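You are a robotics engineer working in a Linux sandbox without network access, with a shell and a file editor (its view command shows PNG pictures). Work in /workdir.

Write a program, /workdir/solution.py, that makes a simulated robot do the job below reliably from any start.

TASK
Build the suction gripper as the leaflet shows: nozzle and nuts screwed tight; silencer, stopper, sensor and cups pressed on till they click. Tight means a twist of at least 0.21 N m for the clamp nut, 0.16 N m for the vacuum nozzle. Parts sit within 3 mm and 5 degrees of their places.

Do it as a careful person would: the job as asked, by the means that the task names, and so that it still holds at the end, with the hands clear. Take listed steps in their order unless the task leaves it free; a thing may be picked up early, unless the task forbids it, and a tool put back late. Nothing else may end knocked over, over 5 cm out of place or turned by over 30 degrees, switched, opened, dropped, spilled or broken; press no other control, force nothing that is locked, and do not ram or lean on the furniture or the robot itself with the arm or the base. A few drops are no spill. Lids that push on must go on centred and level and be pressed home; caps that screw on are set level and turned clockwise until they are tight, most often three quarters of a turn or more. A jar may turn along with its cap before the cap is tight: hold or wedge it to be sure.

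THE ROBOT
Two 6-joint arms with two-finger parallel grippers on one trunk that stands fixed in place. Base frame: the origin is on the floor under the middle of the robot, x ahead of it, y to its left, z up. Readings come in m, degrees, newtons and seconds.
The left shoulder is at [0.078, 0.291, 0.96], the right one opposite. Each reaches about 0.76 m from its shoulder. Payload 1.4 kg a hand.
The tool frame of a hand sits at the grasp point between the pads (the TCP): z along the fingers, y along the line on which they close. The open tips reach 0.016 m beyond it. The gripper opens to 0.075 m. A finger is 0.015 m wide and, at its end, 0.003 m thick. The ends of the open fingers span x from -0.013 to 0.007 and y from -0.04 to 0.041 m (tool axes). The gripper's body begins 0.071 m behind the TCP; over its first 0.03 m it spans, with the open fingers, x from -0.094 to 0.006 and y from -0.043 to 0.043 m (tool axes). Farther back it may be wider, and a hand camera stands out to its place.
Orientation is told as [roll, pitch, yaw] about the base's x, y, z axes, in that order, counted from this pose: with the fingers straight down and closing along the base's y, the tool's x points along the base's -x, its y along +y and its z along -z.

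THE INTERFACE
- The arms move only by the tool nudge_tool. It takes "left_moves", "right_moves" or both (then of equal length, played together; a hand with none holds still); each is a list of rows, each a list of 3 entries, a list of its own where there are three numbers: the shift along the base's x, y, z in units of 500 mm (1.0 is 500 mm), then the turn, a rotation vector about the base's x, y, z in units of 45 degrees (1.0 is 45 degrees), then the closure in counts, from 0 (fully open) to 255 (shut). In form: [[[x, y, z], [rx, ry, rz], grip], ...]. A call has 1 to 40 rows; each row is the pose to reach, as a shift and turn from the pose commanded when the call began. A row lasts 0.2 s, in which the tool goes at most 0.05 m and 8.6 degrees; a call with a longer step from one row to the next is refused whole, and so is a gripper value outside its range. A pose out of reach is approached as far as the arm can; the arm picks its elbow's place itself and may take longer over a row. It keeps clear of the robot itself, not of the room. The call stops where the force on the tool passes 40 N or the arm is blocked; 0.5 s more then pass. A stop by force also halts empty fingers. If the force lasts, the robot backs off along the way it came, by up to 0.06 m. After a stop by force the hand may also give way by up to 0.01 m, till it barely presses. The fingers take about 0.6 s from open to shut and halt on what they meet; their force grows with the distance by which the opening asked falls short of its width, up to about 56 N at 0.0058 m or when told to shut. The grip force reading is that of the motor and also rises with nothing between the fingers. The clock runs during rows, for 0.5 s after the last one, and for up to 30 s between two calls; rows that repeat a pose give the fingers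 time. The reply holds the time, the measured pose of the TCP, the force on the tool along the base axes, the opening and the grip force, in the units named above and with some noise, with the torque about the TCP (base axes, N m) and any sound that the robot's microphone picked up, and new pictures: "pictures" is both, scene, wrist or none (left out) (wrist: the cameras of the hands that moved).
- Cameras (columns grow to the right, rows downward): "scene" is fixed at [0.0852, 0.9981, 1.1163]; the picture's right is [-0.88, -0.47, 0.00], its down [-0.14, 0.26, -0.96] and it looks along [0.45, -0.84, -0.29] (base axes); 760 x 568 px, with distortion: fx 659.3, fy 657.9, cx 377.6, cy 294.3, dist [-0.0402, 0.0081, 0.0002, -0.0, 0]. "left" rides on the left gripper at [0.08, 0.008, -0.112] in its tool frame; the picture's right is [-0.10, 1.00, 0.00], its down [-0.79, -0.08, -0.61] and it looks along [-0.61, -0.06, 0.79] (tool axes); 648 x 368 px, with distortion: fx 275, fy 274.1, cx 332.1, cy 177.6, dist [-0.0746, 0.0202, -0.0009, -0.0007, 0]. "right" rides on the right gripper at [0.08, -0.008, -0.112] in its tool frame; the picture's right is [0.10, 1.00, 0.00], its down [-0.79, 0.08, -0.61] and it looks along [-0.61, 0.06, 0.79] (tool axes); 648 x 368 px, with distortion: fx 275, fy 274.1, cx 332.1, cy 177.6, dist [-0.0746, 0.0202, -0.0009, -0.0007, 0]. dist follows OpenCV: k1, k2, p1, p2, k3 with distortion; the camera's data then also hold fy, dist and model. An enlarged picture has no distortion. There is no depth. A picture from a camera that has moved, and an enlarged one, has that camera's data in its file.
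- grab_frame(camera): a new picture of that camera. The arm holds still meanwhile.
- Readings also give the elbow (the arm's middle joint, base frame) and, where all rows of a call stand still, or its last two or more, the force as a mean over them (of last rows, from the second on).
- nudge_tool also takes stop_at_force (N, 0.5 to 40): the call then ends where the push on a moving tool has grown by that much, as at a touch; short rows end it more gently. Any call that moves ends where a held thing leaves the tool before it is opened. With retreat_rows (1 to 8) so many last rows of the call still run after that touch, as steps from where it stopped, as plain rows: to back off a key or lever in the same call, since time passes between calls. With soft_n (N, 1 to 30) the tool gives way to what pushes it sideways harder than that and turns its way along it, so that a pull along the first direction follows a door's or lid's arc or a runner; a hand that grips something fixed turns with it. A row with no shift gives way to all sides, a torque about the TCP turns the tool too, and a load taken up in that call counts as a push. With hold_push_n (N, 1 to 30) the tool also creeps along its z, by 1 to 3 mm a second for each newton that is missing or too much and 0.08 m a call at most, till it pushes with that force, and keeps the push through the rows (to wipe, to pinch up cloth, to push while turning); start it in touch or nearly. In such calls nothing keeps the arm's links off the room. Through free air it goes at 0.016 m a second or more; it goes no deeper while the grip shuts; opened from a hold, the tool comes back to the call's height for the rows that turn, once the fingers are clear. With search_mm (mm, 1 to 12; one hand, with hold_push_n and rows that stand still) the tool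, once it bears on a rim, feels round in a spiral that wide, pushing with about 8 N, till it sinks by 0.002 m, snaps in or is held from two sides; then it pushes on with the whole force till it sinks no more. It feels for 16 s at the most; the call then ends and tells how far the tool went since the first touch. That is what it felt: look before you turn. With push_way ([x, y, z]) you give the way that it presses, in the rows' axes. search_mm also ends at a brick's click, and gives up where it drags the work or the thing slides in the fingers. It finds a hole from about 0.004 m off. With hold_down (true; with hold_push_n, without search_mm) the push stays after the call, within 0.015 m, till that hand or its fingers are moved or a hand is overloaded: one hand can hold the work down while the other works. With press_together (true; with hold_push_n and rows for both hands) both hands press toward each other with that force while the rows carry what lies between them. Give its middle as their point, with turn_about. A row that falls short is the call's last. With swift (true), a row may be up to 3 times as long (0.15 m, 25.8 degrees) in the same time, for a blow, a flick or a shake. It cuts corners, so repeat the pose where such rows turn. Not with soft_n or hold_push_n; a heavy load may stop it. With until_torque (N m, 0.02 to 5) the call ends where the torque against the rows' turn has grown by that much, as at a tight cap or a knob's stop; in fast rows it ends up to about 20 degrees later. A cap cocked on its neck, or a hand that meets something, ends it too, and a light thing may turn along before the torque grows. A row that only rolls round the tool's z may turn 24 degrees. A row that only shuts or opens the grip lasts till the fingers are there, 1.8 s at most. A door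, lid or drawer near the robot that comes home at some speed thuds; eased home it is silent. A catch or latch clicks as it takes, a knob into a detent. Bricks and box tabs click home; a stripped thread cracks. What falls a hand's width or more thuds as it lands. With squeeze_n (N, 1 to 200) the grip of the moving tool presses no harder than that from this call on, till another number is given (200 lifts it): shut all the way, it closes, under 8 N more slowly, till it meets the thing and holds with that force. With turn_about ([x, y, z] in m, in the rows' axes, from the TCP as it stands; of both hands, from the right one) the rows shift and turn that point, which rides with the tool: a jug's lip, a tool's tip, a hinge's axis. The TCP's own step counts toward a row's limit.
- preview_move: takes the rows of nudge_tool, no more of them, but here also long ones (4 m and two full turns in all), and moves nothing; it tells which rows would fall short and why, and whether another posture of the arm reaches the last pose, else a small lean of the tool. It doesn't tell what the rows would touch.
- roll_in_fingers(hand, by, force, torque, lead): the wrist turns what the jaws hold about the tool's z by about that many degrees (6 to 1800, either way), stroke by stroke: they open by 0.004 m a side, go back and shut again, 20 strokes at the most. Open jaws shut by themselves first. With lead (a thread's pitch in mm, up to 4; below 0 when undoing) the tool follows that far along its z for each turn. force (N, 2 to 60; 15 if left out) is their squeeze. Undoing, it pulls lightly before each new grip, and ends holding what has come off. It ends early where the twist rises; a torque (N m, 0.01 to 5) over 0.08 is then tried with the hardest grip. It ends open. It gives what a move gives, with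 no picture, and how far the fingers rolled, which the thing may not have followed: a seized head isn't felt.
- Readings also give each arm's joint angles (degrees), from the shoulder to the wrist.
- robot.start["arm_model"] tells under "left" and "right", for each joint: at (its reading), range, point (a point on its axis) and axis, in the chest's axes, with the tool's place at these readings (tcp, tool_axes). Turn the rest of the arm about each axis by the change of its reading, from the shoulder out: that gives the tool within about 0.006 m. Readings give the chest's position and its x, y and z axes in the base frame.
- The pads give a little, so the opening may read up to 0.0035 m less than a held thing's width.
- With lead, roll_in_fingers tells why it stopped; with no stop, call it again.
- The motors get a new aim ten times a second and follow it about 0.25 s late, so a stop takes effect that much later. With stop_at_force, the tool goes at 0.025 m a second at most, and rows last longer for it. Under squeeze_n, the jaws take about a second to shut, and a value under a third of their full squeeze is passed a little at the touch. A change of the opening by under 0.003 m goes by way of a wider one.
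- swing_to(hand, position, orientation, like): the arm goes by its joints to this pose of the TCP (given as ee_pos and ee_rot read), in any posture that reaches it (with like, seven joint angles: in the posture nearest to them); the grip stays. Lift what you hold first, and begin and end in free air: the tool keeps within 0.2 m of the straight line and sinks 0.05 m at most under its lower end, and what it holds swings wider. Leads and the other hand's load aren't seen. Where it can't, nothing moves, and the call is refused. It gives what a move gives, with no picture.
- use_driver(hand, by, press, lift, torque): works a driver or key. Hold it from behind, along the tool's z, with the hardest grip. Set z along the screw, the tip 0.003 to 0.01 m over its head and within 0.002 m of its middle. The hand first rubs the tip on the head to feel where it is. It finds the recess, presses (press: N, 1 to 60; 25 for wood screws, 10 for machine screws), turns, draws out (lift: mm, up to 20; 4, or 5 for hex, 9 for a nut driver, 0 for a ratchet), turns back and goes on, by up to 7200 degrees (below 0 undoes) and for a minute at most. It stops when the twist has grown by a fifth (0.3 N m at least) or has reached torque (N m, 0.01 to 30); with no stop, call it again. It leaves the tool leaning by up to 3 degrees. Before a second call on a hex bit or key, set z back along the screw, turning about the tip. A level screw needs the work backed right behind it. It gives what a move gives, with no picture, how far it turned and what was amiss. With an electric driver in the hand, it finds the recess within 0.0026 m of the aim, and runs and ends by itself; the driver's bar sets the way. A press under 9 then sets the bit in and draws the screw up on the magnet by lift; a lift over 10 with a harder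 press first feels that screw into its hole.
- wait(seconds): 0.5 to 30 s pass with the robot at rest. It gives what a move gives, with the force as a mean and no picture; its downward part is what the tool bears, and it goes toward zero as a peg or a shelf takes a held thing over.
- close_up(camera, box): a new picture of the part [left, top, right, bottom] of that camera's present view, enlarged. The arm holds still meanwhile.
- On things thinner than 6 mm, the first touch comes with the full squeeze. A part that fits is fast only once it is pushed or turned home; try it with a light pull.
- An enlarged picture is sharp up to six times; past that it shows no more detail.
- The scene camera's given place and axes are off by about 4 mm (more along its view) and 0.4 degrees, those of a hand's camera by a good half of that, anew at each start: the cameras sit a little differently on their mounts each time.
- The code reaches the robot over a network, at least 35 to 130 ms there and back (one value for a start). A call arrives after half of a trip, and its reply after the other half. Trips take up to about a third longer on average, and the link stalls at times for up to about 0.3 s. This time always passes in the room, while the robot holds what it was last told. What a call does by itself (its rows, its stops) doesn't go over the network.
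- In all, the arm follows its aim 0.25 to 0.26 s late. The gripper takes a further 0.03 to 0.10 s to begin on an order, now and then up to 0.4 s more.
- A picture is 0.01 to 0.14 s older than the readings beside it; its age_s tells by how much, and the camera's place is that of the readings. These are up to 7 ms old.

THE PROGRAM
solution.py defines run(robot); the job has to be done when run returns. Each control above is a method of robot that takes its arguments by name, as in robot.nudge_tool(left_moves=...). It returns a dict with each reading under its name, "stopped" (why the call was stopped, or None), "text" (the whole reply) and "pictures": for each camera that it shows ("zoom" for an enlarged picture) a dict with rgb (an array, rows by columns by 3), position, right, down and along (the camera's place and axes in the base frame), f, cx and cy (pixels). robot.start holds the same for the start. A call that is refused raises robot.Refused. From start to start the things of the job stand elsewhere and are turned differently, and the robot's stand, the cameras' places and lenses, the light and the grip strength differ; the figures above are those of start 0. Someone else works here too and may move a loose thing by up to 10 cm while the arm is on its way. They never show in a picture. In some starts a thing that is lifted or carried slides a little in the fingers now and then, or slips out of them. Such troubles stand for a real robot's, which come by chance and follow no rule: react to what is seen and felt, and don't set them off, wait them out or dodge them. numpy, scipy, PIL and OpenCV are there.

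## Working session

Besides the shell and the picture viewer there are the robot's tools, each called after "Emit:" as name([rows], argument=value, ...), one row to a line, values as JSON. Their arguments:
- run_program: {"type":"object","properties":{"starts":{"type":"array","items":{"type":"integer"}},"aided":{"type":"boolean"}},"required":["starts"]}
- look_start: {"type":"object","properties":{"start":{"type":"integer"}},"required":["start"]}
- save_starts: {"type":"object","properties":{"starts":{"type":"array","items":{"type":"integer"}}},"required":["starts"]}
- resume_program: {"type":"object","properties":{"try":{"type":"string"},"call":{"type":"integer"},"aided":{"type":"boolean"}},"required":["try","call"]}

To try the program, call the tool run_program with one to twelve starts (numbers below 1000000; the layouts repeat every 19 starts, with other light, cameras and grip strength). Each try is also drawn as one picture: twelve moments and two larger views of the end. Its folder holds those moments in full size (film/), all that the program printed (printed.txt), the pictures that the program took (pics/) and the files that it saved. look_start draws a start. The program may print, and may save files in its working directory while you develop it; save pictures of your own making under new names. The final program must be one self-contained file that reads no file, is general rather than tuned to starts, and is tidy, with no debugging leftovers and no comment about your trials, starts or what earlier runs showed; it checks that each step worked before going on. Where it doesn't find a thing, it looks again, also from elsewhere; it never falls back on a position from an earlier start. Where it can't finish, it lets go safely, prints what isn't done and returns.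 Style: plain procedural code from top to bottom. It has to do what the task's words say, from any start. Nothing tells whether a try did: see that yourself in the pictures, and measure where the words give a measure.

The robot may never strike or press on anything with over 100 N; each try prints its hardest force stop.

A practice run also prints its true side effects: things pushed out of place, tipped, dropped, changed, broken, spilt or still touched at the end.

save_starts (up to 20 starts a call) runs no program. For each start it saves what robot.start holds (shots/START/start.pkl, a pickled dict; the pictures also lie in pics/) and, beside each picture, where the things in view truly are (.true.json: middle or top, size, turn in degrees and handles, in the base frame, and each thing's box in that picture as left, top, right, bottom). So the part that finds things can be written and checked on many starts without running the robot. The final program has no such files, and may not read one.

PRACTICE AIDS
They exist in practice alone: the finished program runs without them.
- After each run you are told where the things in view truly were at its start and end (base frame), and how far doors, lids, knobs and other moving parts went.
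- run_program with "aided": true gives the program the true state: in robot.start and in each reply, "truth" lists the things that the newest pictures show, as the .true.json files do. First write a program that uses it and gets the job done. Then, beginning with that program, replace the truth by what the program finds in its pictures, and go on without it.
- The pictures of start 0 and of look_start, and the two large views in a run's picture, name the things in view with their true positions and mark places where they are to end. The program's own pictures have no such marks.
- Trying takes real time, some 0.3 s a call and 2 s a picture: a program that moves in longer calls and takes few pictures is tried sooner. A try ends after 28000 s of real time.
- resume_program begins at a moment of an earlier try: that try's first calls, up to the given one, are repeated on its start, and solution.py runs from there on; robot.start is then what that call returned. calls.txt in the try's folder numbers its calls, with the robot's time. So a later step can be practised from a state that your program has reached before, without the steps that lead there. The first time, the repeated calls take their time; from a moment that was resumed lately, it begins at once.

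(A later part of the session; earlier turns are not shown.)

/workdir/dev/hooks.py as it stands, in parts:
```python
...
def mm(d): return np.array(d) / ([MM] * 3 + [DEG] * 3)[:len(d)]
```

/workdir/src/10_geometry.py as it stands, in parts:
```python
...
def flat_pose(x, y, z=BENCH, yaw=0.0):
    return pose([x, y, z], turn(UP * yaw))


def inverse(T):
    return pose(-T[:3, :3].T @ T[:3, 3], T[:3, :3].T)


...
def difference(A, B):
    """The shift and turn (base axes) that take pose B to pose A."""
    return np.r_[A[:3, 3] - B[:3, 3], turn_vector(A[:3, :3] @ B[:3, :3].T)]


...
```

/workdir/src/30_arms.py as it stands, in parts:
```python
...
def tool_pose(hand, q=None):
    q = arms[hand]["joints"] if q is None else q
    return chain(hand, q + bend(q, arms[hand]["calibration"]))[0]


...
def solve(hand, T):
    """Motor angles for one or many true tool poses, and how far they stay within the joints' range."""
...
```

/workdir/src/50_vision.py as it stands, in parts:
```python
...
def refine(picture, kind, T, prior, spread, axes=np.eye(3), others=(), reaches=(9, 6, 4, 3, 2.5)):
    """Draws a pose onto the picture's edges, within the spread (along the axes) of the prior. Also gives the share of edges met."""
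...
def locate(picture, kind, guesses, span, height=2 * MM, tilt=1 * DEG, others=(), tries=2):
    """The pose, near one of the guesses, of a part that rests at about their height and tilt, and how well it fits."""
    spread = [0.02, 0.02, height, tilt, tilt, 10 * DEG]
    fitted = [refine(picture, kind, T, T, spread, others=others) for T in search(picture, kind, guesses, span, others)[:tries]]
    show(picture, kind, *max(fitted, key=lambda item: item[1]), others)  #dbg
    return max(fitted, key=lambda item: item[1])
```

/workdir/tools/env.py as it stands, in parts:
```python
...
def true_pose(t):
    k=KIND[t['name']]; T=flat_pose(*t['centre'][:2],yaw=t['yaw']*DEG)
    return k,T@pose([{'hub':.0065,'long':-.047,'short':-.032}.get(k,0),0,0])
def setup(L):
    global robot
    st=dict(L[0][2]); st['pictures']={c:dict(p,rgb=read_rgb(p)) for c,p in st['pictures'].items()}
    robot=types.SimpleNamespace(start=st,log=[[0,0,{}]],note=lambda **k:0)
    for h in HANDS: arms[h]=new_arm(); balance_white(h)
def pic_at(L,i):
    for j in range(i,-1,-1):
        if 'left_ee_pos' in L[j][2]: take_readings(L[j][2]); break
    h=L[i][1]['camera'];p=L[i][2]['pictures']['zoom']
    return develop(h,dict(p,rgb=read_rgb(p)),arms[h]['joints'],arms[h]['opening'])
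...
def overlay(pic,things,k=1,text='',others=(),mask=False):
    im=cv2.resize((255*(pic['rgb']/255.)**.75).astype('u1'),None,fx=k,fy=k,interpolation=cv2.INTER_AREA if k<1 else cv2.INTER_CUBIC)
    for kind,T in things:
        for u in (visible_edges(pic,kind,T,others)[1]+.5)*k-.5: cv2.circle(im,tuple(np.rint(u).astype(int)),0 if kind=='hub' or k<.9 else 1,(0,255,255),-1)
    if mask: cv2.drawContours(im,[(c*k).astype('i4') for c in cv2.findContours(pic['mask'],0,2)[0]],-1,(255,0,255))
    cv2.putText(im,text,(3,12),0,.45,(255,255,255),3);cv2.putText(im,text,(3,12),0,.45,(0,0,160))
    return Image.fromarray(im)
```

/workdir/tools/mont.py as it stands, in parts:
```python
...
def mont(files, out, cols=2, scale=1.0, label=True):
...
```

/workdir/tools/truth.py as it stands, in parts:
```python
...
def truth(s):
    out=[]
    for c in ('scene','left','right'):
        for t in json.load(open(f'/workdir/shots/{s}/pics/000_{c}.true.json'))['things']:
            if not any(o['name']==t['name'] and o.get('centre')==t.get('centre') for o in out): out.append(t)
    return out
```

```bash
cd /workdir && cat src/50_vision.py tools/build.py dev/rec.py dev/hooks.py tools/env.py tools/logs.py tools/mont.py tools/plot.py tools/truth.py
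```

```text
# ---------------------------------------------------------------- pictures

# Hue and its half range (degrees), and the least saturation, in the plane of log(red / green) and log(green / blue).
HUES = {"red": (8, 21, 0.5), "orange": (44, 15, 0.68), "brass": (70, 11, 0.55), "yellow": (85, 9, 0.62),
        "green": (140, 35, 0.22), "blue": (-135, 40, 0.18)}
ROUGHNESS = {"nut": 0.3 * MM, "nozzle": 0.25 * MM, "long": 0.18 * MM, "short": 0.18 * MM}
FINGER_SHADOW = [(7.3, 0, 15), (7.3, 2.7, 15), (7.7, 7.3, -13), (7.7, 23.5, -50), (7, 30, -62), (-45, 30, -66), (-62, 0, -64),
                 (-37, 0, -28), (-18, 0, -1), (-3, 0, 15.5)]


def ramp(x, low, high):
    return np.clip((x - low) / (high - low), 0, 1)


def tones(rgb):
    light = np.log(cv2.GaussianBlur(rgb.astype(np.float32), (0, 0), 0.9) + 8)
    return np.dstack([light[..., 0] - light[..., 1], light[..., 1] - light[..., 2], light.max(2)])


def likeness(tone, colour):
    """How well tones (white-balanced, with the bench's brightness as zero) fit a colour, from 0 to 1."""
    a, b, value = tone[..., 0], tone[..., 1], tone[..., 2]
    strength = np.hypot(a, b)
    if colour in HUES:
        hue, spread, least = HUES[colour]
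        return ramp(np.abs(wrapped(np.arctan2(b, a) - hue * DEG)) / DEG, spread + 4, spread - 4) * ramp(strength, 0.8 * least, 1.2 * least)
    if colour == "wood":
        return ramp(np.hypot((a - 0.18) / 0.075, (b - 0.29) / 0.15), 1.2, 0.8) * ramp(value, -1.3, -0.9)
    if colour == "black":
        return ramp(strength, 0.36, 0.2) * ramp(value, -0.3, -0.6)
    if colour == "any":
        return np.ones_like(a)
    return ramp(strength, 0.31, 0.17) * ramp(value, -1.0, -0.5)


def balance_white(hand):
    """The gripper's body, always in view, is neutral grey."""
    tone = tones(robot.start["pictures"][hand]["rgb"])
    tint = np.median(tone[325:345, 250:450], axis=(0, 1))
    wood = likeness((tone - tint) * [1, 1, 0], "wood") > 0.9
    arms[hand]["tint"] = np.array([tint[0], tint[1], np.median(tone[wood, 2]) if wood.any() else 5], np.float32)


def project(picture, points):
    x = apply(inverse(picture["pose"]), points)
    return x[..., :2] / np.maximum(x[..., 2:], 0.005) * picture["f"] + picture["centre"]


def in_frame(picture, uv, border=3):
    return ((uv > border) & (uv < np.array(picture["image"].shape[1::-1]) - 1 - border)).all(-1)


def sample(image, uv):
    return cv2.remap(image, uv.astype(np.float32), None, cv2.INTER_LINEAR, borderMode=cv2.BORDER_REPLICATE)


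def hand_mask(picture):
    """Where the hand's own fingers (1) and body (2) stand in its picture."""
    mask = np.zeros(picture["image"].shape[:2], np.uint8)
    opening = picture["opening"]
    areas = [(1, [finger_point(*p, side, opening) for p in FINGER_SHADOW]) for side in (-1, 1)]
    wide = max(0.046, opening / 2 + 0.031)
    areas.append((2, [[0.006, -wide, -0.062], [0.006, wide, -0.062], [0.006, wide, -0.13], [0.006, -wide, -0.13]]))
    for label, corners in areas:
        uv = project(picture, apply(picture["tool"], corners)).astype(np.int32)
        cv2.fillPoly(mask, [uv], label)
        cv2.polylines(mask, [uv], True, label, int(4 + picture["f"] / 60))
    return mask


def develop(hand, shot, q, opening):
    tool = tool_pose(hand, q)
    calibration = arms[hand]["calibration"]
    picture = dict(hand=hand, joints=q, tool=tool, opening=opening, pose=tool @ camera_seat(hand, calibration),
                   f=shot["f"] * (1 + calibration[15]), centre=np.array([shot["cx"], shot["cy"]]),
                   image=16 * np.sqrt(cv2.GaussianBlur(shot["rgb"].astype(np.float32), (0, 0), 0.7) + 4),
                   tone=tones(shot["rgb"]) - arms[hand]["tint"])
    picture["mask"] = hand_mask(picture)
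    picture["rgb"] = shot["rgb"]; picture["call"] = len(robot.log) - 1  #dbg
    return picture


def snap(hand, target=None, size=None):
    """A picture from a hand's camera: all of its view, or as much as shows that size round the target."""
    lens, arm = robot.start["pictures"][hand], arms[hand]
    whole = np.array(lens["rgb"].shape[1::-1], float)
    middle, half = whole / 2, whole / 2
    if target is not None:
        x = apply(inverse(tool_pose(hand) @ camera_seat(hand, arm["calibration"])), target)
        x[2] = max(x[2], 0.02)
        slope = x[:2] / x[2]
        half = whole / 2 * np.clip(size * lens["f"] * norm(x) / x[2] ** 2 / whole[1], 1 / 6, 1)
        stretch = np.polyval([lens["dist"][1], lens["dist"][0], 1], min(slope @ slope, 2))
        middle = np.clip(slope * stretch * lens["f"] + [lens["cx"], lens["cy"]], half, whole - half)
    reply = robot.close_up(camera=hand, box=np.rint(np.r_[middle - half, middle + half]).astype(int).tolist())
    return develop(hand, reply["pictures"]["zoom"], arm["joints"], arm["opening"])


# ---------------------------------------------------------------- fitting shapes to pictures

def fingertip_outline(opening):
    rows = []
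    for side in (-1, 1):
        for a, b, out, count in (((7.3, 2.9, 12.5), (7.8, 7.0, -11.5), (0, side, 0), 24), ((7.3, 0.3, 15.1), (7.3, 1.9, 15.3), (1, 0, 1), 12)):
            a, b = finger_point(*a, side, opening), finger_point(*b, side, opening)
            rows += [[a + (b - a) * s, unit(b - a), out] for s in np.linspace(0, 1, count)]
    return np.array(rows), np.array(["black"] * len(rows))


def visible_edges(picture, kind, T, others=()):
    """A part's edge points that the picture should show: place on the part, pixel, outward normal and colour."""
    eye = picture["pose"][:3, 3]
    rows, colours = fingertip_outline(picture["opening"]) if kind == "fingers" else outline(kind, apply(inverse(T), eye))
    points = apply(T, rows[:, 0])
    uv = project(picture, points)
    keep = in_frame(picture, uv)
    if kind != "fingers":
        label = picture["mask"][uv[keep, 1].astype(int), uv[keep, 0].astype(int)]
        between = np.abs(apply(inverse(picture["tool"]), points[keep])[:, 1]) < picture["opening"] / 2 - 0.5 * MM
        keep[keep] = (label == 0) | ((label == 1) & between & (picture["opening"] > 0.012))
        keep[keep] = ~hidden(points[keep], eye, [(kind, T), *others])
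    along, out = (project(picture, points + 1e-4 * rows[:, k] @ T[:3, :3].T) - uv for k in (1, 2))
    normals = unit(along)[:, ::-1] * [1, -1]
    normals *= np.where((out * normals).sum(1) < 0, -1, 1)[:, None]
    return rows[keep, 0], uv[keep], normals[keep], colours[keep]


def nearest_edges(picture, uv, normals, colours, reach):
    """For each edge point the offset along its normal to the likeliest edge in the picture, and how much to trust it."""
    step = max(0.5, reach / 16)
    offsets = np.arange(-reach - 4 * step - 2, reach + 2.01 * step, step)
    line = uv[:, None] + normals[:, None] * offsets[:, None]
    aside = (normals[:, ::-1] * [1.5, -1.5])[:, None]
    values = sum(sample(picture["image"], line + k * aside) for k in (-1, 0, 1)) / 3
    slope = np.pad(norm(values[:, 2:] - values[:, :-2]) / (2 * step), ((0, 0), (1, 1)), mode="edge")
    tone = sample(picture["tone"], line - 2.5 * normals[:, None])
    fits = np.zeros(slope.shape)
    for colour in set(colours):
        fits[colours == colour] = likeness(tone[colours == colour], colour)
    peak = (slope >= np.roll(slope, 1, 1)) & (slope > np.roll(slope, -1, 1)) & (np.abs(offsets) <= reach)
    score = peak * slope / (slope + 8) * (0.35 + fits) * np.exp(-(offsets / reach) ** 2)
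    i, j = np.arange(len(uv)), np.clip(score.argmax(1), 1, len(offsets) - 2)
    a, b, c = slope[i, j - 1], slope[i, j], slope[i, j + 1]
    offset = offsets[j] + step / 2 * np.clip((c - a) / (2 * b - a - c + 1e-6), -1, 1)
    return offset, peak[i, j] * ramp(b, 2, 6) * (0.4 + 0.6 * fits[i, j])


def pixel_size(picture, T):
    return max(apply(inverse(picture["pose"]), T[:3, 3])[2], 0.02) / picture["f"]


def refine(picture, kind, T, prior, spread, axes=np.eye(3), others=(), reaches=(9, 6, 4, 3, 2.5)):
    """Draws a pose onto the picture's edges, within the spread (along the axes) of the prior. Also gives the share of edges met."""
    basis = np.kron(np.eye(2), axes)
    stiffness = basis @ np.diag(np.asarray(spread) ** -2.0) @ basis.T
    rough = max(0.55, ROUGHNESS.get(kind, 0.1 * MM) / pixel_size(picture, T))
    for reach in reaches:
        points, uv, normals, colours = visible_edges(picture, kind, T, others)
        if len(uv) < 25:
            return T, 0.0
        offset, trust = nearest_edges(picture, uv, normals, colours, reach + rough)
        goal = uv + normals * offset[:, None]
        scale = max(rough, reach / 4)
        for _ in range(3):
            world = apply(T, points)
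            miss = ((goal - project(picture, world)) * normals).sum(1)
            x = apply(inverse(picture["pose"]), world)
            pull = np.c_[normals, -(normals * x[:, :2]).sum(1) / x[:, 2]] * picture["f"] / x[:, 2:] @ picture["pose"][:3, :3].T
            J = np.c_[pull, np.cross(world - T[:3, 3], pull)]
            weight = trust / (1 + (miss / (2 * scale)) ** 2) ** 2 / (2 * scale) ** 2
            weight *= np.where(np.abs(points[:, 2]) < 0.1 * MM, 0.3, 1)
            T = nudged(T, np.linalg.solve(J.T * weight @ J + stiffness, J.T @ (weight * miss) + stiffness @ difference(prior, T)))
    return T, (trust * ramp(np.abs(miss), 2.5 * rough, 1.5 * rough)).sum() / (len(uv) + 5)


def middle_of(kind):
    return np.array([POST.get(kind, 0) * MM / 2, 0, SHAPES[kind][0]["profile"][-1, 1] * 0.6])


def search(picture, kind, guesses, span, others=()):
    """Slides each guess across the picture by up to the span (m), at its own height; the best matches come first."""
    shrink = int(np.clip(round((2.0 if kind == "hub" else 0.9) * MM / pixel_size(picture, guesses[0])), 1, 6))
    image, tone = (cv2.resize(picture[key], None, fx=1 / shrink, fy=1 / shrink, interpolation=cv2.INTER_AREA) for key in ("image", "tone"))
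    gx, gy = cv2.Sobel(image, -1, 1, 0) / 8, cv2.Sobel(image, -1, 0, 1) / 8
    xx, xy, yy = (gx * gx).sum(2), (gx * gy).sum(2), (gy * gy).sum(2)
    m = int(min(span / pixel_size(picture, guesses[0]) / shrink, 70)) + 1
    maps, fits, found = {}, {}, []
    for T in guesses:
        _, uv, normals, colours = visible_edges(picture, kind, T, others)
        every = len(uv) // 250 + 1
        cells = np.rint((uv + 0.5) / shrink - 0.5).astype(int)
        headings = np.rint(np.arctan2(normals[:, 1], normals[:, 0]) * 10 / np.pi).astype(int) % 20
        total = np.zeros((2 * m + 1, 2 * m + 1), np.float32)
        for (x, y), heading, colour in zip(cells[::every], headings[::every], colours[::every]):
            if (heading, colour) not in maps:
                c, s = np.cos(heading * np.pi / 10), np.sin(heading * np.pi / 10)
                if colour not in fits:
                    fits[colour] = likeness(tone, colour).astype(np.float32)
                within = cv2.warpAffine(fits[colour], np.array([[1, 0, 1.5 * c], [0, 1, 1.5 * s]]), tone.shape[1::-1])
                edge = ((c * c * xx + 2 * c * s * xy + s * s * yy) / (xx + yy + 10)) ** 2
                maps[heading, colour] = np.pad((edge * (0.3 + 0.7 * within)).astype(np.float32), (m, m + 2))
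            total += maps[heading, colour][y:y + 2 * m + 1, x:x + 2 * m + 1]
        y, x = np.unravel_index(total.argmax(), total.shape)
        middle = T[:3, 3] if kind == "fingers" else apply(T, middle_of(kind))
        moved = on_level(picture, project(picture, middle) + np.array([x - m, y - m]) * shrink, middle[2])
        found.append((total.max() / (len(cells[::every]) + 15), shifted(T, moved - middle)))
    return [T for _, T in sorted(found, key=lambda item: -item[0])]


def on_level(picture, uv, height):
    """Where the ray through a pixel meets a level plane."""
    ray = picture["pose"][:3, :3] @ np.r_[(uv - picture["centre"]) / picture["f"], 1]
    eye = picture["pose"][:3, 3]
    return eye + ray * (height - eye[2]) / min(ray[2], -0.02)


def locate(picture, kind, guesses, span, height=2 * MM, tilt=1 * DEG, others=(), tries=2):
    """The pose, near one of the guesses, of a part that rests at about their height and tilt, and how well it fits."""
    spread = [0.02, 0.02, height, tilt, tilt, 10 * DEG]
    fitted = [refine(picture, kind, T, T, spread, others=others) for T in search(picture, kind, guesses, span, others)[:tries]]
    show(picture, kind, *max(fitted, key=lambda item: item[1]), others)  #dbg
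    return max(fitted, key=lambda item: item[1])
import sys, glob
src=''.join(open(f).read() for f in sorted(glob.glob('/workdir/src/*.py')))
if sys.argv[1]=='final':
    out=''.join(l for l in src.splitlines(True) if not l.rstrip().endswith('#dbg'))
else:
    out=src+'\n'+open('/workdir/dev/rec.py').read()+open('/workdir/dev/hooks.py').read()+''.join(open(f).read() for f in sys.argv[1:])
open('/workdir/solution.py','w').write(out); compile(out,'solution.py','exec')
import pickle, time
class Rec:
    """development recorder: logs every call and its reply (without pixels)"""
    def __init__(s, robot):
        s._r = robot; s.start = robot.start; s.Refused = robot.Refused; s.log = []; s.npic = 0
        s._add('start', {}, robot.start, 0)
    def _add(s, name, kw, r, dt):
        d = {k: v for k, v in r.items() if k != 'pictures'}
        d['pictures'] = {c: {k: v for k, v in p.items() if k != 'rgb'} for c, p in (r.get('pictures') or {}).items()}
        s.log.append((name, kw, d, dt))
    def note(s, **kw):
        s.log[-1][2].setdefault('notes', []).append(kw)
    def save(s):
        pickle.dump(s.log, open('log.pkl', 'wb'))
    def __getattr__(s, name):
        f = getattr(s._r, name)
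        def g(**kw):
            t = time.time(); r = f(**kw); s._add(name, kw, r, time.time() - t); return r
        return g
np.set_printoptions(precision=2, suppress=True, linewidth=200)
def show(picture, kind, T, quality, others=()):
    robot.log[picture['call']][2].setdefault('fits', []).append(dict(kind=kind, T=T, quality=quality, others=list(others),
        **{k: picture[k] for k in ('hand', 'joints', 'tool', 'opening', 'pose', 'f', 'centre')}, tint=arms[picture['hand']]['tint']))
def mm(d): return np.array(d) / ([MM] * 3 + [DEG] * 3)[:len(d)]
import os; os.environ['OMP_NUM_THREADS']=os.environ['OPENBLAS_NUM_THREADS']='1'
import sys,types,time; sys.path[:0]=['/workdir/tools','/workdir/dev']
from logs import load as load_log, rgb as read_rgb, pickle, glob, Image
from mont import mont
from truth import truth
for f in sorted(glob.glob('/workdir/src/*.py'))+['/workdir/dev/hooks.py']: exec(compile(open(f).read(),f,'exec'))
KIND={'hub plate':'hub','long arm':'long','short arm':'short','clamp nut':'nut','suction cup':'cup','vacuum nozzle':'nozzle','silencer':'silencer','sheet sensor':'sensor','blanking stopper':'stopper'}
def true_pose(t):
    k=KIND[t['name']]; T=flat_pose(*t['centre'][:2],yaw=t['yaw']*DEG)
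    return k,T@pose([{'hub':.0065,'long':-.047,'short':-.032}.get(k,0),0,0])
def setup(L):
    global robot
    st=dict(L[0][2]); st['pictures']={c:dict(p,rgb=read_rgb(p)) for c,p in st['pictures'].items()}
    robot=types.SimpleNamespace(start=st,log=[[0,0,{}]],note=lambda **k:0)
    for h in HANDS: arms[h]=new_arm(); balance_white(h)
def pic_at(L,i):
    for j in range(i,-1,-1):
        if 'left_ee_pos' in L[j][2]: take_readings(L[j][2]); break
    h=L[i][1]['camera'];p=L[i][2]['pictures']['zoom']
    return develop(h,dict(p,rgb=read_rgb(p)),arms[h]['joints'],arms[h]['opening'])
def pic_of_fit(l,f):
    im=read_rgb(l[2]['pictures']['zoom']); p={k:f[k] for k in ('hand','joints','tool','opening','pose','f','centre')}
    p.update(rgb=im,image=16*np.sqrt(cv2.GaussianBlur(im.astype('f4'),(0,0),.7)+4),tone=tones(im)-f['tint'],call=0); p['mask']=hand_mask(p); return p
def overlay(pic,things,k=1,text='',others=(),mask=False):
    im=cv2.resize((255*(pic['rgb']/255.)**.75).astype('u1'),None,fx=k,fy=k,interpolation=cv2.INTER_AREA if k<1 else cv2.INTER_CUBIC)
    for kind,T in things:
        for u in (visible_edges(pic,kind,T,others)[1]+.5)*k-.5: cv2.circle(im,tuple(np.rint(u).astype(int)),0 if kind=='hub' or k<.9 else 1,(0,255,255),-1)
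    if mask: cv2.drawContours(im,[(c*k).astype('i4') for c in cv2.findContours(pic['mask'],0,2)[0]],-1,(255,0,255))
    cv2.putText(im,text,(3,12),0,.45,(255,255,255),3);cv2.putText(im,text,(3,12),0,.45,(0,0,160))
    return Image.fromarray(im)
import pickle, glob, os, numpy as np
from PIL import Image
def load(run):
    d=glob.glob(f'/workdir/runs/{run}*')[0]
    L=pickle.load(open(d+'/log.pkl','rb'))
    files=sorted([f for f in glob.glob(d+'/pics/*.png')],key=lambda f:int(os.path.basename(f).split('_')[0]))
    by={}
    for f in files: by.setdefault(os.path.basename(f)[:-4].split('_')[1],[]).append(f)
    cnt={}
    for l in L:
        for c,p in l[2]['pictures'].items(): cnt[c]=cnt.get(c,0)+1
    for c in by: by[c]=by[c][len(by[c])-cnt.get(c,0):]
    for l in L:
        for c,p in l[2]['pictures'].items():
            if by.get(c): p['file']=by[c].pop(0)
    return L
def rgb(p): return np.array(Image.open(p['file']).convert('RGB'))
import sys
from PIL import Image, ImageDraw
def mont(files, out, cols=2, scale=1.0, label=True):
    ims=[Image.open(f).convert('RGB') if isinstance(f,str) else f for f in files]
    ims=[i.resize((int(i.width*scale),int(i.height*scale)),Image.LANCZOS) for i in ims]
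    w=max(i.width for i in ims);h=max(i.height for i in ims)
    rows=(len(ims)+cols-1)//cols
    M=Image.new('RGB',(w*cols,h*rows))
    d=ImageDraw.Draw(M)
    for k,i in enumerate(ims):
        M.paste(i,((k%cols)*w,(k//cols)*h))
        if label and isinstance(files[k],str): d.text(((k%cols)*w+3,(k//cols)*h+3),'/'.join(files[k].split('/')[-3:]),fill=(255,255,0))
    M.save(out)
if __name__=='__main__':
    mont(sys.argv[4:],sys.argv[1],int(sys.argv[2]),float(sys.argv[3]))
import numpy as np, cv2
COL=[(220,0,0),(0,150,0),(0,0,230),(200,120,0),(160,0,160),(0,160,160),(90,90,90)]
def panel(series,title='',w=520,h=260,dots=False):
    im=np.full((h,w,3),255,np.uint8)
    series=[(np.arange(len(s)),np.array(s,float)) if not isinstance(s,tuple) else (np.array(s[0],float),np.array(s[1],float)) for s in series]
    X=np.concatenate([s[0] for s in series]);Y=np.concatenate([s[1] for s in series])
    x0,x1,y0,y1=np.nanmin(X),np.nanmax(X)+1e-9,np.nanmin(Y),np.nanmax(Y)+1e-9
    f=lambda x,y:np.c_[50+(x-x0)/(x1-x0)*(w-60),h-20-(y-y0)/(y1-y0)*(h-40)].astype(np.int32)
    for y in np.linspace(y0,y1,5):
        p=f(np.array([x0,x1]),np.array([y,y]));cv2.line(im,tuple(p[0]),tuple(p[1]),(225,225,225));cv2.putText(im,'%.4g'%y,(0,p[0][1]+4),0,0.38,(0,0,0))
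    for x in np.linspace(x0,x1,5):
        p=f(np.array([x]),np.array([y0]));cv2.putText(im,'%.4g'%x,(p[0][0]-20,h-4),0,0.38,(0,0,0))
    for k,(x,y) in enumerate(series):
        p=f(x,y)
        if not dots: cv2.polylines(im,[p],False,COL[k%7],1,cv2.LINE_AA)
        for q in p: cv2.circle(im,tuple(q),2 if dots else 1,COL[k%7],-1)
    cv2.putText(im,title,(55,12),0,0.45,(0,0,0))
    return im
def grid(ps,out,cols=3):
    ps=list(ps)
    while len(ps)%cols: ps.append(np.full_like(ps[0],255))
    cv2.imwrite(out,np.vstack([np.hstack(ps[i:i+cols]) for i in range(0,len(ps),cols)])[:,:,::-1])
import json
def truth(s):
    out=[]
    for c in ('scene','left','right'):
        for t in json.load(open(f'/workdir/shots/{s}/pics/000_{c}.true.json'))['things']:
            if not any(o['name']==t['name'] and o.get('centre')==t.get('centre') for o in out): out.append(t)
    return out
```

```bash
cd /workdir && cat dev/base1.py && ls runs runs/* | head -80 && python3 - <<'E'
import sys; sys.path.insert(0,'tools')
from truth import truth
for t in truth(0): print({k:v for k,v in t.items() if k not in('box',)})
E
```

```text
import numpy as np, cv2
from scipy.spatial.transform import Rotation as Rot
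DOWN = np.diag([-1., 1., -1.])
def rpy(a): return Rot.from_euler('xyz', a, degrees=True).as_matrix() @ DOWN
def rot(v): return cv2.Rodrigues(np.array(v,float))[0]
def rotvec(R): return Rot.from_matrix(R).as_rotvec()
S = {}
# joints in a common convention (radians): azimuth, shoulder, elbow, wrist pitch, wrist tilt, roll
PTS=np.array([[0,0,0.96],[0.02,0,0.96],[0.02,0,1.224],[0.265,0,1.284],[0.265,0,1.21],[0.265,0,1.1747]])
AXS=np.array([[0,0,1.],[0,1,0],[0,1,0],[0,1,0],[1,0,0],[0,0,1]])
Q0=np.radians([0,0,90,90,0,0]); TCP0=np.array([0.221,0,1.0437])
BASE={'left':np.array([.06,.3,0]),'right':np.array([.06,-.3,0])}
def fk(h,q,full=False):
    R=np.eye(3);t=BASE[h].copy();P=[];A=[]
    for i in range(6):
        P.append(R@PTS[i]+t);A.append(R@AXS[i])
        Q=rot(AXS[i]*(q[i]-Q0[i])); t=t+R@(PTS[i]-Q@PTS[i]);R=R@Q
    p=R@TCP0+t
    return (p,R@DOWN,np.array(P),np.array(A)) if full else (p,R@DOWN)
def ik(h,p,R,q):
    q=np.array(q,float)
    for it in range(80):
        p0,R0,P,A=fk(h,q,True)
        e=np.r_[p-p0,rotvec(R@R0.T)*0.2]
        if np.abs(e).max()<1e-7:break
        Jm=np.r_[np.cross(A,p0-P).T,A.T*0.2]
        q+=np.clip(np.linalg.solve(Jm.T@Jm+1e-7*np.eye(6),Jm.T@e),-.2,.2)
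    return q
def joints(r,h):
    a=np.array(r[h+'_joint angles']); s=1 if h=='left' else -1
    q=np.radians([-s*a[0],a[1],a[3],a[4],s*(a[5]-90),s*a[6]])
    p0,R0,P,A=fk(h,q,True)
    Je=np.cross(A,P[2]-P).T*[1,1,0,0,0,0]
    Jm=np.r_[np.eye(6)/5e-4,np.cross(A,p0-P).T/5e-5,A.T/5e-4,Je/5e-5]
    e=np.r_[np.zeros(6),(np.array(r[h+'_ee_pos'])-p0)/5e-5,rotvec(rpy(r[h+'_ee_rot'])@R0.T)/5e-4,(np.array(r[h+'_elbow'])-P[2])/5e-5*0]
    return q+np.linalg.lstsq(Jm[:12],e[:12],rcond=None)[0]
def like(h,q):
    s=1 if h=='left' else -1; d=np.degrees(q)
    return [float(v) for v in (-s*d[0],d[1],0,d[2],d[3],90+s*d[4],s*d[5])]
def swing(h,q):
    p,R=fk(h,q)
    S['r']=S['robot'].swing_to(hand=h,position=p.tolist(),orientation=Rot.from_matrix(R@DOWN).as_euler('xyz',degrees=True).tolist(),like=like(h,q))
    S['c'+h]=np.array(q); S['robot'].note(h=h,cmd=np.array(q))
    return S['r']
def send(h,qs,grip=None,**kw):
    if grip is not None: S[h]=grip
    p0,R0=fk(h,S['c'+h]); rows=[]
    for q in qs:
        p,R=fk(h,q); rows.append([((p-p0)/.5).tolist(),(np.degrees(rotvec(R@R0.T))/45).tolist(),int(S.get(h,0))])
    S['r']=S['robot'].nudge_tool(**{h+'_moves':rows},**kw); S['c'+h]=np.array(qs[-1]); S['robot'].note(h=h,cmd=np.array(qs[-1]))
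    if S['r']['stopped']: print('STOPPED', S['r']['stopped'])
    return S['r']
def jmove(h,q,hold=1,**kw):
    c=S['c'+h]; n=int(np.ceil(max(np.abs((q-c)*[2,2,1.5,1,1,1]).sum()/np.radians(8),1)))
    qs=[c+(q-c)*(i+1)/n for i in range(n)]+[q]*hold
    while len(qs)>15:
        send(h,qs[:15]); qs=qs[15:]
    return send(h,qs,**kw)
def posture(h,p,lean=0,roll=0):
    """tool leaning outward by lean degrees, rolled by roll about its axis"""
    p=np.array(p,float); d=p-BASE[h]; az=np.arctan2(d[1],d[0])
    R=rot([0,0,az])@rot([0,-np.radians(lean),0])@rot([0,0,np.radians(roll)])@DOWN
    q=ik(h,p,R,np.array([az,0.6,1.4,1.0-np.radians(lean),0,np.radians(roll)]))
    assert np.linalg.norm(fk(h,q)[0]-p)<1e-4,(p,lean,roll)
    return q
def campose(h):
    st=S['robot'].start; pc=st['pictures'][h]; R0=rpy(st[h+'_ee_rot']); p0=np.array(st[h+'_ee_pos'])
    R=rpy(S['r'][h+'_ee_rot']); p=np.array(S['r'][h+'_ee_pos'])
    return p+R@R0.T@(pc['position']-p0), R@R0.T@np.c_[pc['right'],pc['down'],pc['along']]
def zoom(h,X,z):
    pc=S['robot'].start['pictures'][h]
    if h=='scene': c,R=pc['position'],np.c_[pc['right'],pc['down'],pc['along']]
    else: c,R=campose(h)
    H,W=pc['rgb'].shape[:2]
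    x=R.T@(np.array(X)-c); u=x[:2]/x[2]*pc['f']+[pc['cx'],pc['cy']]
    w,hh=W/z/2,H/z/2; u=np.clip(u,[w,hh],[W-w,H-hh])
    return S['robot'].close_up(camera=h,box=[int(round(v)) for v in (u[0]-w,u[1]-hh,u[0]+w,u[1]+hh)])
def aim(h,X,dist,lean,roll,up=0.25,zmin=0.835):
    X=np.array(X); p=X.copy()
    sg=1 if h=='left' else -1
    d=np.array([-.61,-.06*sg,.79])-up*np.array([-.79,-.08*sg,-.61]); d/=np.linalg.norm(d)
    for i in range(8):
        e=p-BASE[h]; az=np.arctan2(e[1],e[0])
        R=rot([0,0,az])@rot([0,-np.radians(lean),0])@rot([0,0,np.radians(roll)])@DOWN
        p=X-R@(np.array([.08,.008*sg,-.112])+d*dist)
    q=posture(h,p,lean,roll); D=np.degrees(q)
    assert p[2]>zmin and 30<D[2]<165 and abs(D[3])<78 and -20<D[1]<110,(p,D)
    return q
runs:
002_start0
003_start0
004_start0
005_start2
005_start8
006_start2
007_start3
008_start3

runs/002_start0:
calls.txt
film
film.png
pics
printed.txt
solution.py

runs/003_start0:
calls.txt
film
film.png
log.pkl
pics
printed.txt
solution.py

runs/004_start0:
calls.txt
film
film.png
log.pkl
pics
printed.txt
solution.py

runs/005_start2:
calls.txt
film
film.png
log.pkl
pics
printed.txt
solution.py

runs/005_start8:
calls.txt
film
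film.png
log.pkl
pics
printed.txt
solution.py

runs/006_start2:
calls.txt
film
film.png
log.pkl
pics
printed.txt
solution.py

runs/007_start3:
calls.txt
film
film.png
log.pkl
pics
printed.txt
solution.py

runs/008_start3:
calls.txt
film
film.png
log.pkl
pics
printed.txt
solution.py
{'name': 'hub plate', 'centre': [0.505, 0.158, 0.759], 'size': [0.218, 0.157, 0.038], 'yaw': -90.0, 'tilt': 0, 'foot_top_z': [0.74, 0.778]}
{'name': 'long arm', 'centre': [0.502, 0.387, 0.76], 'size': [0.12, 0.026, 0.04], 'yaw': -55.0, 'tilt': 0, 'foot_top_z': [0.74, 0.78]}
{'name': 'long arm', 'centre': [0.622, 0.521, 0.76], 'size': [0.12, 0.026, 0.04], 'yaw': 39.0, 'tilt': 0, 'foot_top_z': [0.74, 0.78]}
{'name': 'short arm', 'centre': [0.658, 0.353, 0.76], 'size': [0.09, 0.026, 0.04], 'yaw': 107.0, 'tilt': 0, 'foot_top_z': [0.74, 0.78]}
{'name': 'short arm', 'centre': [0.393, 0.513, 0.76], 'size': [0.09, 0.026, 0.04], 'yaw': -112.0, 'tilt': 0, 'foot_top_z': [0.74, 0.78]}
{'name': 'clamp nut', 'centre': [0.615, 0.265, 0.747], 'size': [0.028, 0.028, 0.015], 'yaw': -91.0, 'tilt': 0, 'foot_top_z': [0.74, 0.755]}
{'name': 'suction cup', 'centre': [0.467, -0.007, 0.753], 'size': [0.04, 0.04, 0.026], 'yaw': 65.0, 'tilt': 0, 'foot_top_z': [0.74, 0.766]}
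{'name': 'clamp nut', 'centre': [0.415, 0.421, 0.747], 'size': [0.028, 0.028, 0.015], 'yaw': 28.0, 'tilt': 0, 'foot_top_z': [0.74, 0.755]}
{'name': 'suction cup', 'centre': [0.507, -0.095, 0.753], 'size': [0.04, 0.04, 0.026], 'yaw': 131.0, 'tilt': 0, 'foot_top_z': [0.74, 0.766]}
{'name': 'clamp nut', 'centre': [0.386, 0.199, 0.747], 'size': [0.028, 0.028, 0.015], 'yaw': -148.0, 'tilt': 0, 'foot_top_z': [0.74, 0.755]}
{'name': 'suction cup', 'centre': [0.6, -0.375, 0.753], 'size': [0.04, 0.04, 0.026], 'yaw': 167.0, 'tilt': 0, 'foot_top_z': [0.74, 0.766]}
{'name': 'clamp nut', 'centre': [0.493, -0.211, 0.747], 'size': [0.028, 0.028, 0.015], 'yaw': -66.0, 'tilt': 0, 'foot_top_z': [0.74, 0.755]}
{'name': 'suction cup', 'centre': [0.562, 0.006, 0.753], 'size': [0.04, 0.04, 0.026], 'yaw': 153.0, 'tilt': 0, 'foot_top_z': [0.74, 0.766]}
{'name': 'vacuum nozzle', 'centre': [0.661, 0.103, 0.757], 'size': [0.028, 0.028, 0.034], 'yaw': -27.0, 'tilt': 0, 'foot_top_z': [0.74, 0.774]}
{'name': 'silencer', 'centre': [0.326, -0.089, 0.752], 'size': [0.019, 0.019, 0.025], 'yaw': -123.0, 'tilt': 0, 'foot_top_z': [0.74, 0.765]}
{'name': 'sheet sensor', 'centre': [0.436, -0.26, 0.769], 'size': [0.019, 0.019, 0.058], 'yaw': -118.0, 'tilt': 0, 'foot_top_z': [0.74, 0.798]}
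```

View /workdir/start0/pics/000_scene.png

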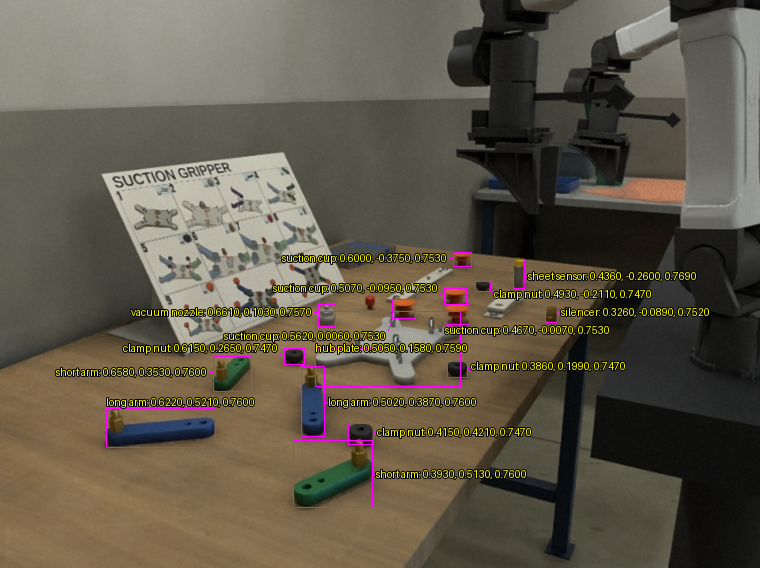

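```bash
cd /workdir && cat > /tmp/t1.py <<'E'
exec(open('/workdir/tools/env.py').read())
L=load_log('005_start8'); setup(L)
rng=np.random.default_rng(0)
for h in HANDS:
    arms[h]['calibration']=rng.normal(size=16)*CALIBRATION_SPREAD
    e=[]
    for i in range(200):
        q=rng.uniform(LOWEST,HIGHEST); q[1]=abs(q[1])*.8; q[2]=min(q[2],2.6-q[1])
        e.append(np.abs(solve(h,tool_pose(h,q))[0]-q).max())
    print(h,np.percentile(e,[50,90,100]))
    arms[h]['calibration'][:]=0
print([ (i,l[0],l[1].get('camera')) for i,l in enumerate(L)][:30], len(L))
E
python3 /tmp/t1.py; tail -40 runs/005_start8/solution.py;  tail -40 runs/006_start2/solution.py
```

```text
left [0.   0.   6.28]
right [0.   0.   6.28]
[(0, 'start', None), (1, 'swing_to', None), (2, 'swing_to', None), (3, 'close_up', 'left'), (4, 'close_up', 'left'), (5, 'close_up', 'left'), (6, 'nudge_tool', None), (7, 'nudge_tool', None), (8, 'nudge_tool', None), (9, 'nudge_tool', None), (10, 'close_up', 'left'), (11, 'nudge_tool', None), (12, 'nudge_tool', None), (13, 'nudge_tool', None), (14, 'nudge_tool', None), (15, 'nudge_tool', None), (16, 'close_up', 'left'), (17, 'nudge_tool', None), (18, 'nudge_tool', None), (19, 'nudge_tool', None), (20, 'nudge_tool', None), (21, 'close_up', 'left'), (22, 'nudge_tool', None), (23, 'nudge_tool', None), (24, 'nudge_tool', None), (25, 'nudge_tool', None), (26, 'close_up', 'left'), (27, 'nudge_tool', None), (28, 'nudge_tool', None), (29, 'nudge_tool', None)] 428
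    X=np.array(X); p=X.copy()
    sg=1 if h=='left' else -1
    d=np.array([-.61,-.06*sg,.79])-up*np.array([-.79,-.08*sg,-.61]); d/=np.linalg.norm(d)
    for i in range(8):
        e=p-BASE[h]; az=np.arctan2(e[1],e[0])
        R=rot([0,0,az])@rot([0,-np.radians(lean),0])@rot([0,0,np.radians(roll)])@DOWN
        p=X-R@(np.array([.08,.008*sg,-.112])+d*dist)
    q=posture(h,p,lean,roll); D=np.degrees(q)
    assert p[2]>0.835 and 30<D[2]<165 and abs(D[3])<78 and -20<D[1]<110,(p,D)
    return q
def run(robot):
    robot = Rec(robot); S['robot']=robot; S['r']=robot.start
    rng=np.random.default_rng(0)
    T=robot.start['truth']; hub=np.array(T[0]['centre'])
    try:
        park={h:posture(h,[0.25,0.4*s,0.97]) for h,s in (('left',1),('right',-1))}
        for h in park: swing(h,park[h])
        for b in ([0,0,648,368],[140,0,508,368],[300,100,340,200]):
            try:
                p=robot.close_up(camera='left',box=b)['pictures']['zoom']; print(p['rgb'].shape,p['f'],p['cx'],p['cy'])
            except robot.Refused as e: print(e)
        for h in park:
            n=0
            while n<30:
                dist=rng.uniform(0.2,0.36)
                try: q=aim(h,hub,dist,rng.uniform(-10,55),rng.uniform(-100,100),0.33)
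                except AssertionError: continue
                n+=1
                up=lambda q:q-np.radians([0,12,0,0,0,0])
                jmove(h,up(S['c'+h]));jmove(h,up(q)); jmove(h,q,hold=3)
                zoom(h,hub,dist/0.2*1.4); robot.note(what='hub',h=h)
            # backlash: wiggle every joint
            q=aim(h,hub,0.24,10,0,0.33); jmove(h,up(S['c'+h]));jmove(h,up(q));jmove(h,q)
            for j in range(6):
                for d in (3,0,-3,0):
                    jmove(h,q+np.radians(np.eye(6)[j]*d),hold=3); zoom(h,hub,1.7); robot.note(what='hub',h=h)
            jmove(h,up(S['c'+h]));jmove(h,park[h])
        for t in T: zoom('scene',t['centre'],6); robot.note(what=t['name'],h='scene',t=t)
    finally:
        robot.save()
    if h=='scene': c,R=pc['position'],np.c_[pc['right'],pc['down'],pc['along']]
    else: c,R=campose(h)
    H,W=pc['rgb'].shape[:2]
    x=R.T@(np.array(X)-c); u=x[:2]/x[2]*pc['f']+[pc['cx'],pc['cy']]
    w,hh=W/z/2,H/z/2; u=np.clip(u,[w,hh],[W-w,H-hh])
    return S['robot'].close_up(camera=h,box=[int(round(v)) for v in (u[0]-w,u[1]-hh,u[0]+w,u[1]+hh)])
def aim(h,X,dist,lean,roll,up=0.25,zmin=0.835):
    X=np.array(X); p=X.copy()
    sg=1 if h=='left' else -1
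    d=np.array([-.61,-.06*sg,.79])-up*np.array([-.79,-.08*sg,-.61]); d/=np.linalg.norm(d)
    for i in range(8):
        e=p-BASE[h]; az=np.arctan2(e[1],e[0])
        R=rot([0,0,az])@rot([0,-np.radians(lean),0])@rot([0,0,np.radians(roll)])@DOWN
        p=X-R@(np.array([.08,.008*sg,-.112])+d*dist)
    q=posture(h,p,lean,roll); D=np.degrees(q)
    assert p[2]>zmin and 30<D[2]<165 and abs(D[3])<78 and -20<D[1]<110,(p,D)
    return q
def run(robot):
    robot = Rec(robot); S['robot']=robot; S['r']=robot.start
    T=robot.start['truth']+[dict(name='blanking stopper',centre=[0.537, -0.246, 0.752],yaw=0)]
    up=lambda q:q-np.radians([0,15,0,0,0,0])
    try:
        park={h:posture(h,[0.25,0.3*s,0.99]) for h,s in (('left',1),('right',-1))}
        for h in park: swing(h,park[h])
        for t in T: zoom('scene',t['centre'],6); robot.note(what=t['name'],h='scene',t=t)
        for i,h in ((1,'left'),(4,'left'),(5,'left'),(10,'right'),(13,'right'),(14,'right'),(15,'right'),(16,'right')):
            t=T[i]
            for lean,roll,dist in ((0,0,.185),(0,70,.185),(15,-40,0.19),(25,0,0.21),(45,0,0.25),(20,90,.2)):
                try: q=aim(h,t['centre'],dist,lean,roll,0.35,0.815)
                except AssertionError: continue
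                jmove(h,up(S['c'+h]));jmove(h,up(q)); jmove(h,q,hold=3)
                zoom(h,t['centre'],2.2 if i<5 else 3); robot.note(what=t['name'],h=h,t=t)
        for h in park:
            jmove(h,up(S['c'+h]));jmove(h,park[h])
            for g in (0,60,120,170,210,255):
                send(h,[park[h]]*4,grip=g); print(g,S['r'][h+'_grip_width'],end='; ')
                zoom(h,S['r'][h+'_ee_pos'],3); robot.note(what='fingers',h=h)
                zoom(h,S['r'][h+'_ee_pos'],1); robot.note(what='fingers',h=h)
    finally:
        robot.save()
```

```bash
cd /workdir && python3 tools/mont.py /tmp/m.png 2 1 shots/0/pics/000_left.png shots/0/pics/000_right.png shots/13/pics/000_left.png shots/13/pics/000_right.png
```

```text
(no output)
```

View /tmp/m.png

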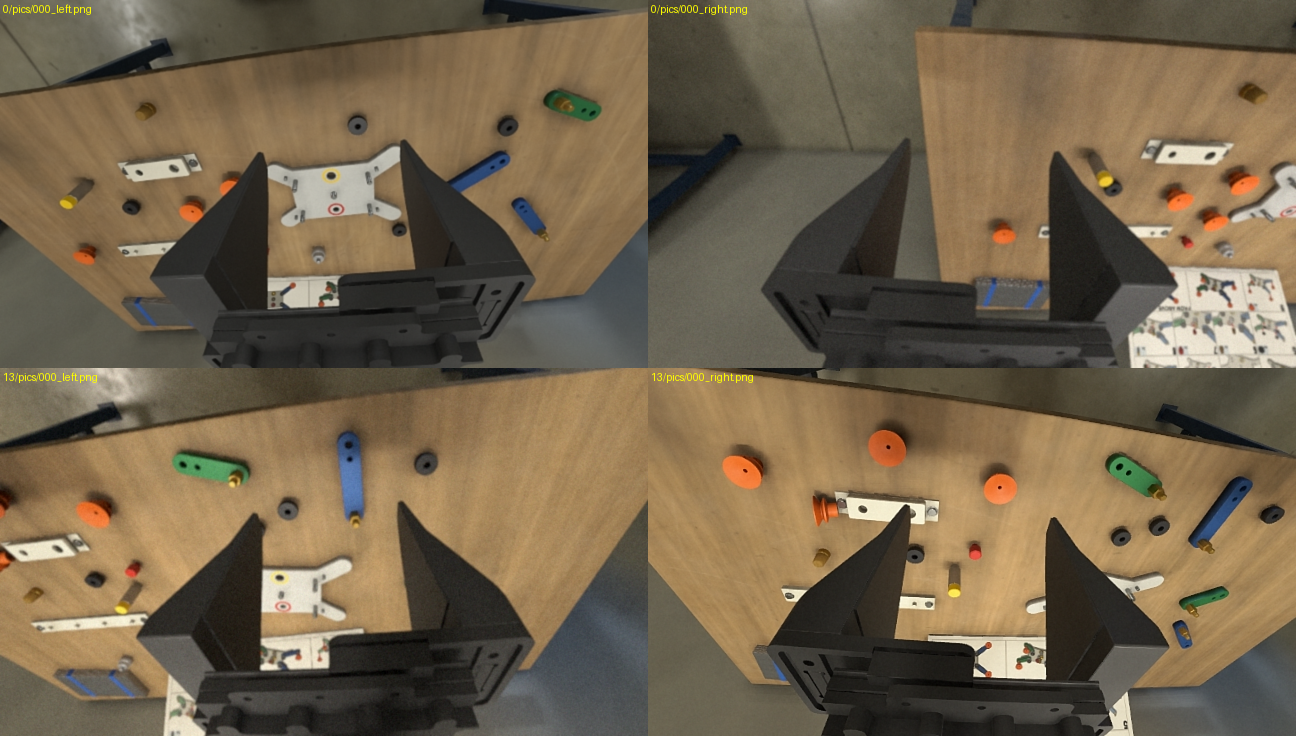

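```bash
cd /workdir && cat > /tmp/t2.py <<'E'
exec(open('/workdir/tools/env.py').read())
L=load_log('005_start8'); setup(L)
k,H=true_pose(L[0][2]['truth'][0])
ims=[]; R=[]
for i,l in enumerate(L):
    if l[0]=='close_up' and any(n.get('what')=='hub' for n in l[2].get('notes',[])):
        p=pic_at(L,i); t=time.time()
        T,q=locate(p,'hub',[H@flat_pose(0,0,z,a*DEG) for a in (-8,0,8) for z in (-.02,0,.02)],0.06,height=.03,tilt=6*DEG)
        T,q2=refine(p,'hub',T,T,[.03]*3+[.1]*3)
        R.append((p['hand'],p['joints'],inverse(p['pose'])@T,q2))
        if len(R)%6==0 or q2<.8: print(i,p['hand'],'%.2f %.2f'%(q,q2),mm(difference(T,H)),'%.2fs'%(time.time()-t))
        if len(R)%18==0 or q2<.7: ims.append(overlay(p,[('hub',T)],text='%d %.2f'%(i,q2)))
pickle.dump(R,open('/tmp/hubviews.pkl','wb'))
mont(ims[:6],'/tmp/m.png',2)
E
python3 /tmp/t2.py
```

```text
36 left 0.92 0.92 [ 1.26 13.19 -4.61  3.37  0.88 -4.94] 0.64s
66 left 0.47 0.90 [ 9.45  6.94 -7.62  5.04 -0.66 -3.  ] 0.60s
96 left 0.46 0.53 [  6.27  10.02 -17.14   4.23   0.34  -4.96] 0.65s
124 left 0.94 0.94 [-8.17  8.25 -8.25  3.    1.33 -4.53] 0.67s
150 left 0.95 0.95 [ 0.03 16.06 -9.07  4.11  0.47 -4.34] 0.63s
166 left 0.91 0.91 [-1.63 12.01 -2.14  2.55  1.62 -4.94] 0.63s
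178 left 0.93 0.93 [-2.08 14.25 -3.18  2.92  1.58 -4.93] 0.61s
190 left 0.93 0.93 [-2.25 14.54 -3.3   2.9   1.68 -4.96] 0.61s
202 left 0.94 0.94 [-1.5  14.27 -3.01  3.    1.47 -4.97] 0.70s
236 right 0.93 0.93 [-1.65  1.17  2.16  1.16  1.49 -2.01] 0.65s
267 right 0.95 0.95 [-4.97  1.28  1.84  1.02  1.36 -1.77] 0.62s
296 right 0.88 0.88 [-2.38  0.95  1.94  1.43  1.85 -1.53] 0.61s
326 right 0.95 0.95 [-5.04  2.01  2.15  1.15  1.63 -1.38] 0.66s
355 right 0.88 0.88 [-2.41  1.6   1.34  1.65  1.97 -1.06] 0.72s
372 right 0.92 0.92 [-1.65  0.09  1.72  1.02  1.12 -1.88] 0.62s
384 right 0.92 0.92 [-2.7   0.16  0.48  0.97  1.32 -1.83] 0.66s
396 right 0.92 0.92 [-2.56 -0.08  0.65  0.88  1.26 -1.82] 0.59s
408 right 0.91 0.91 [-2.95  0.51  0.75  1.06  1.36 -1.83] 0.67s
```

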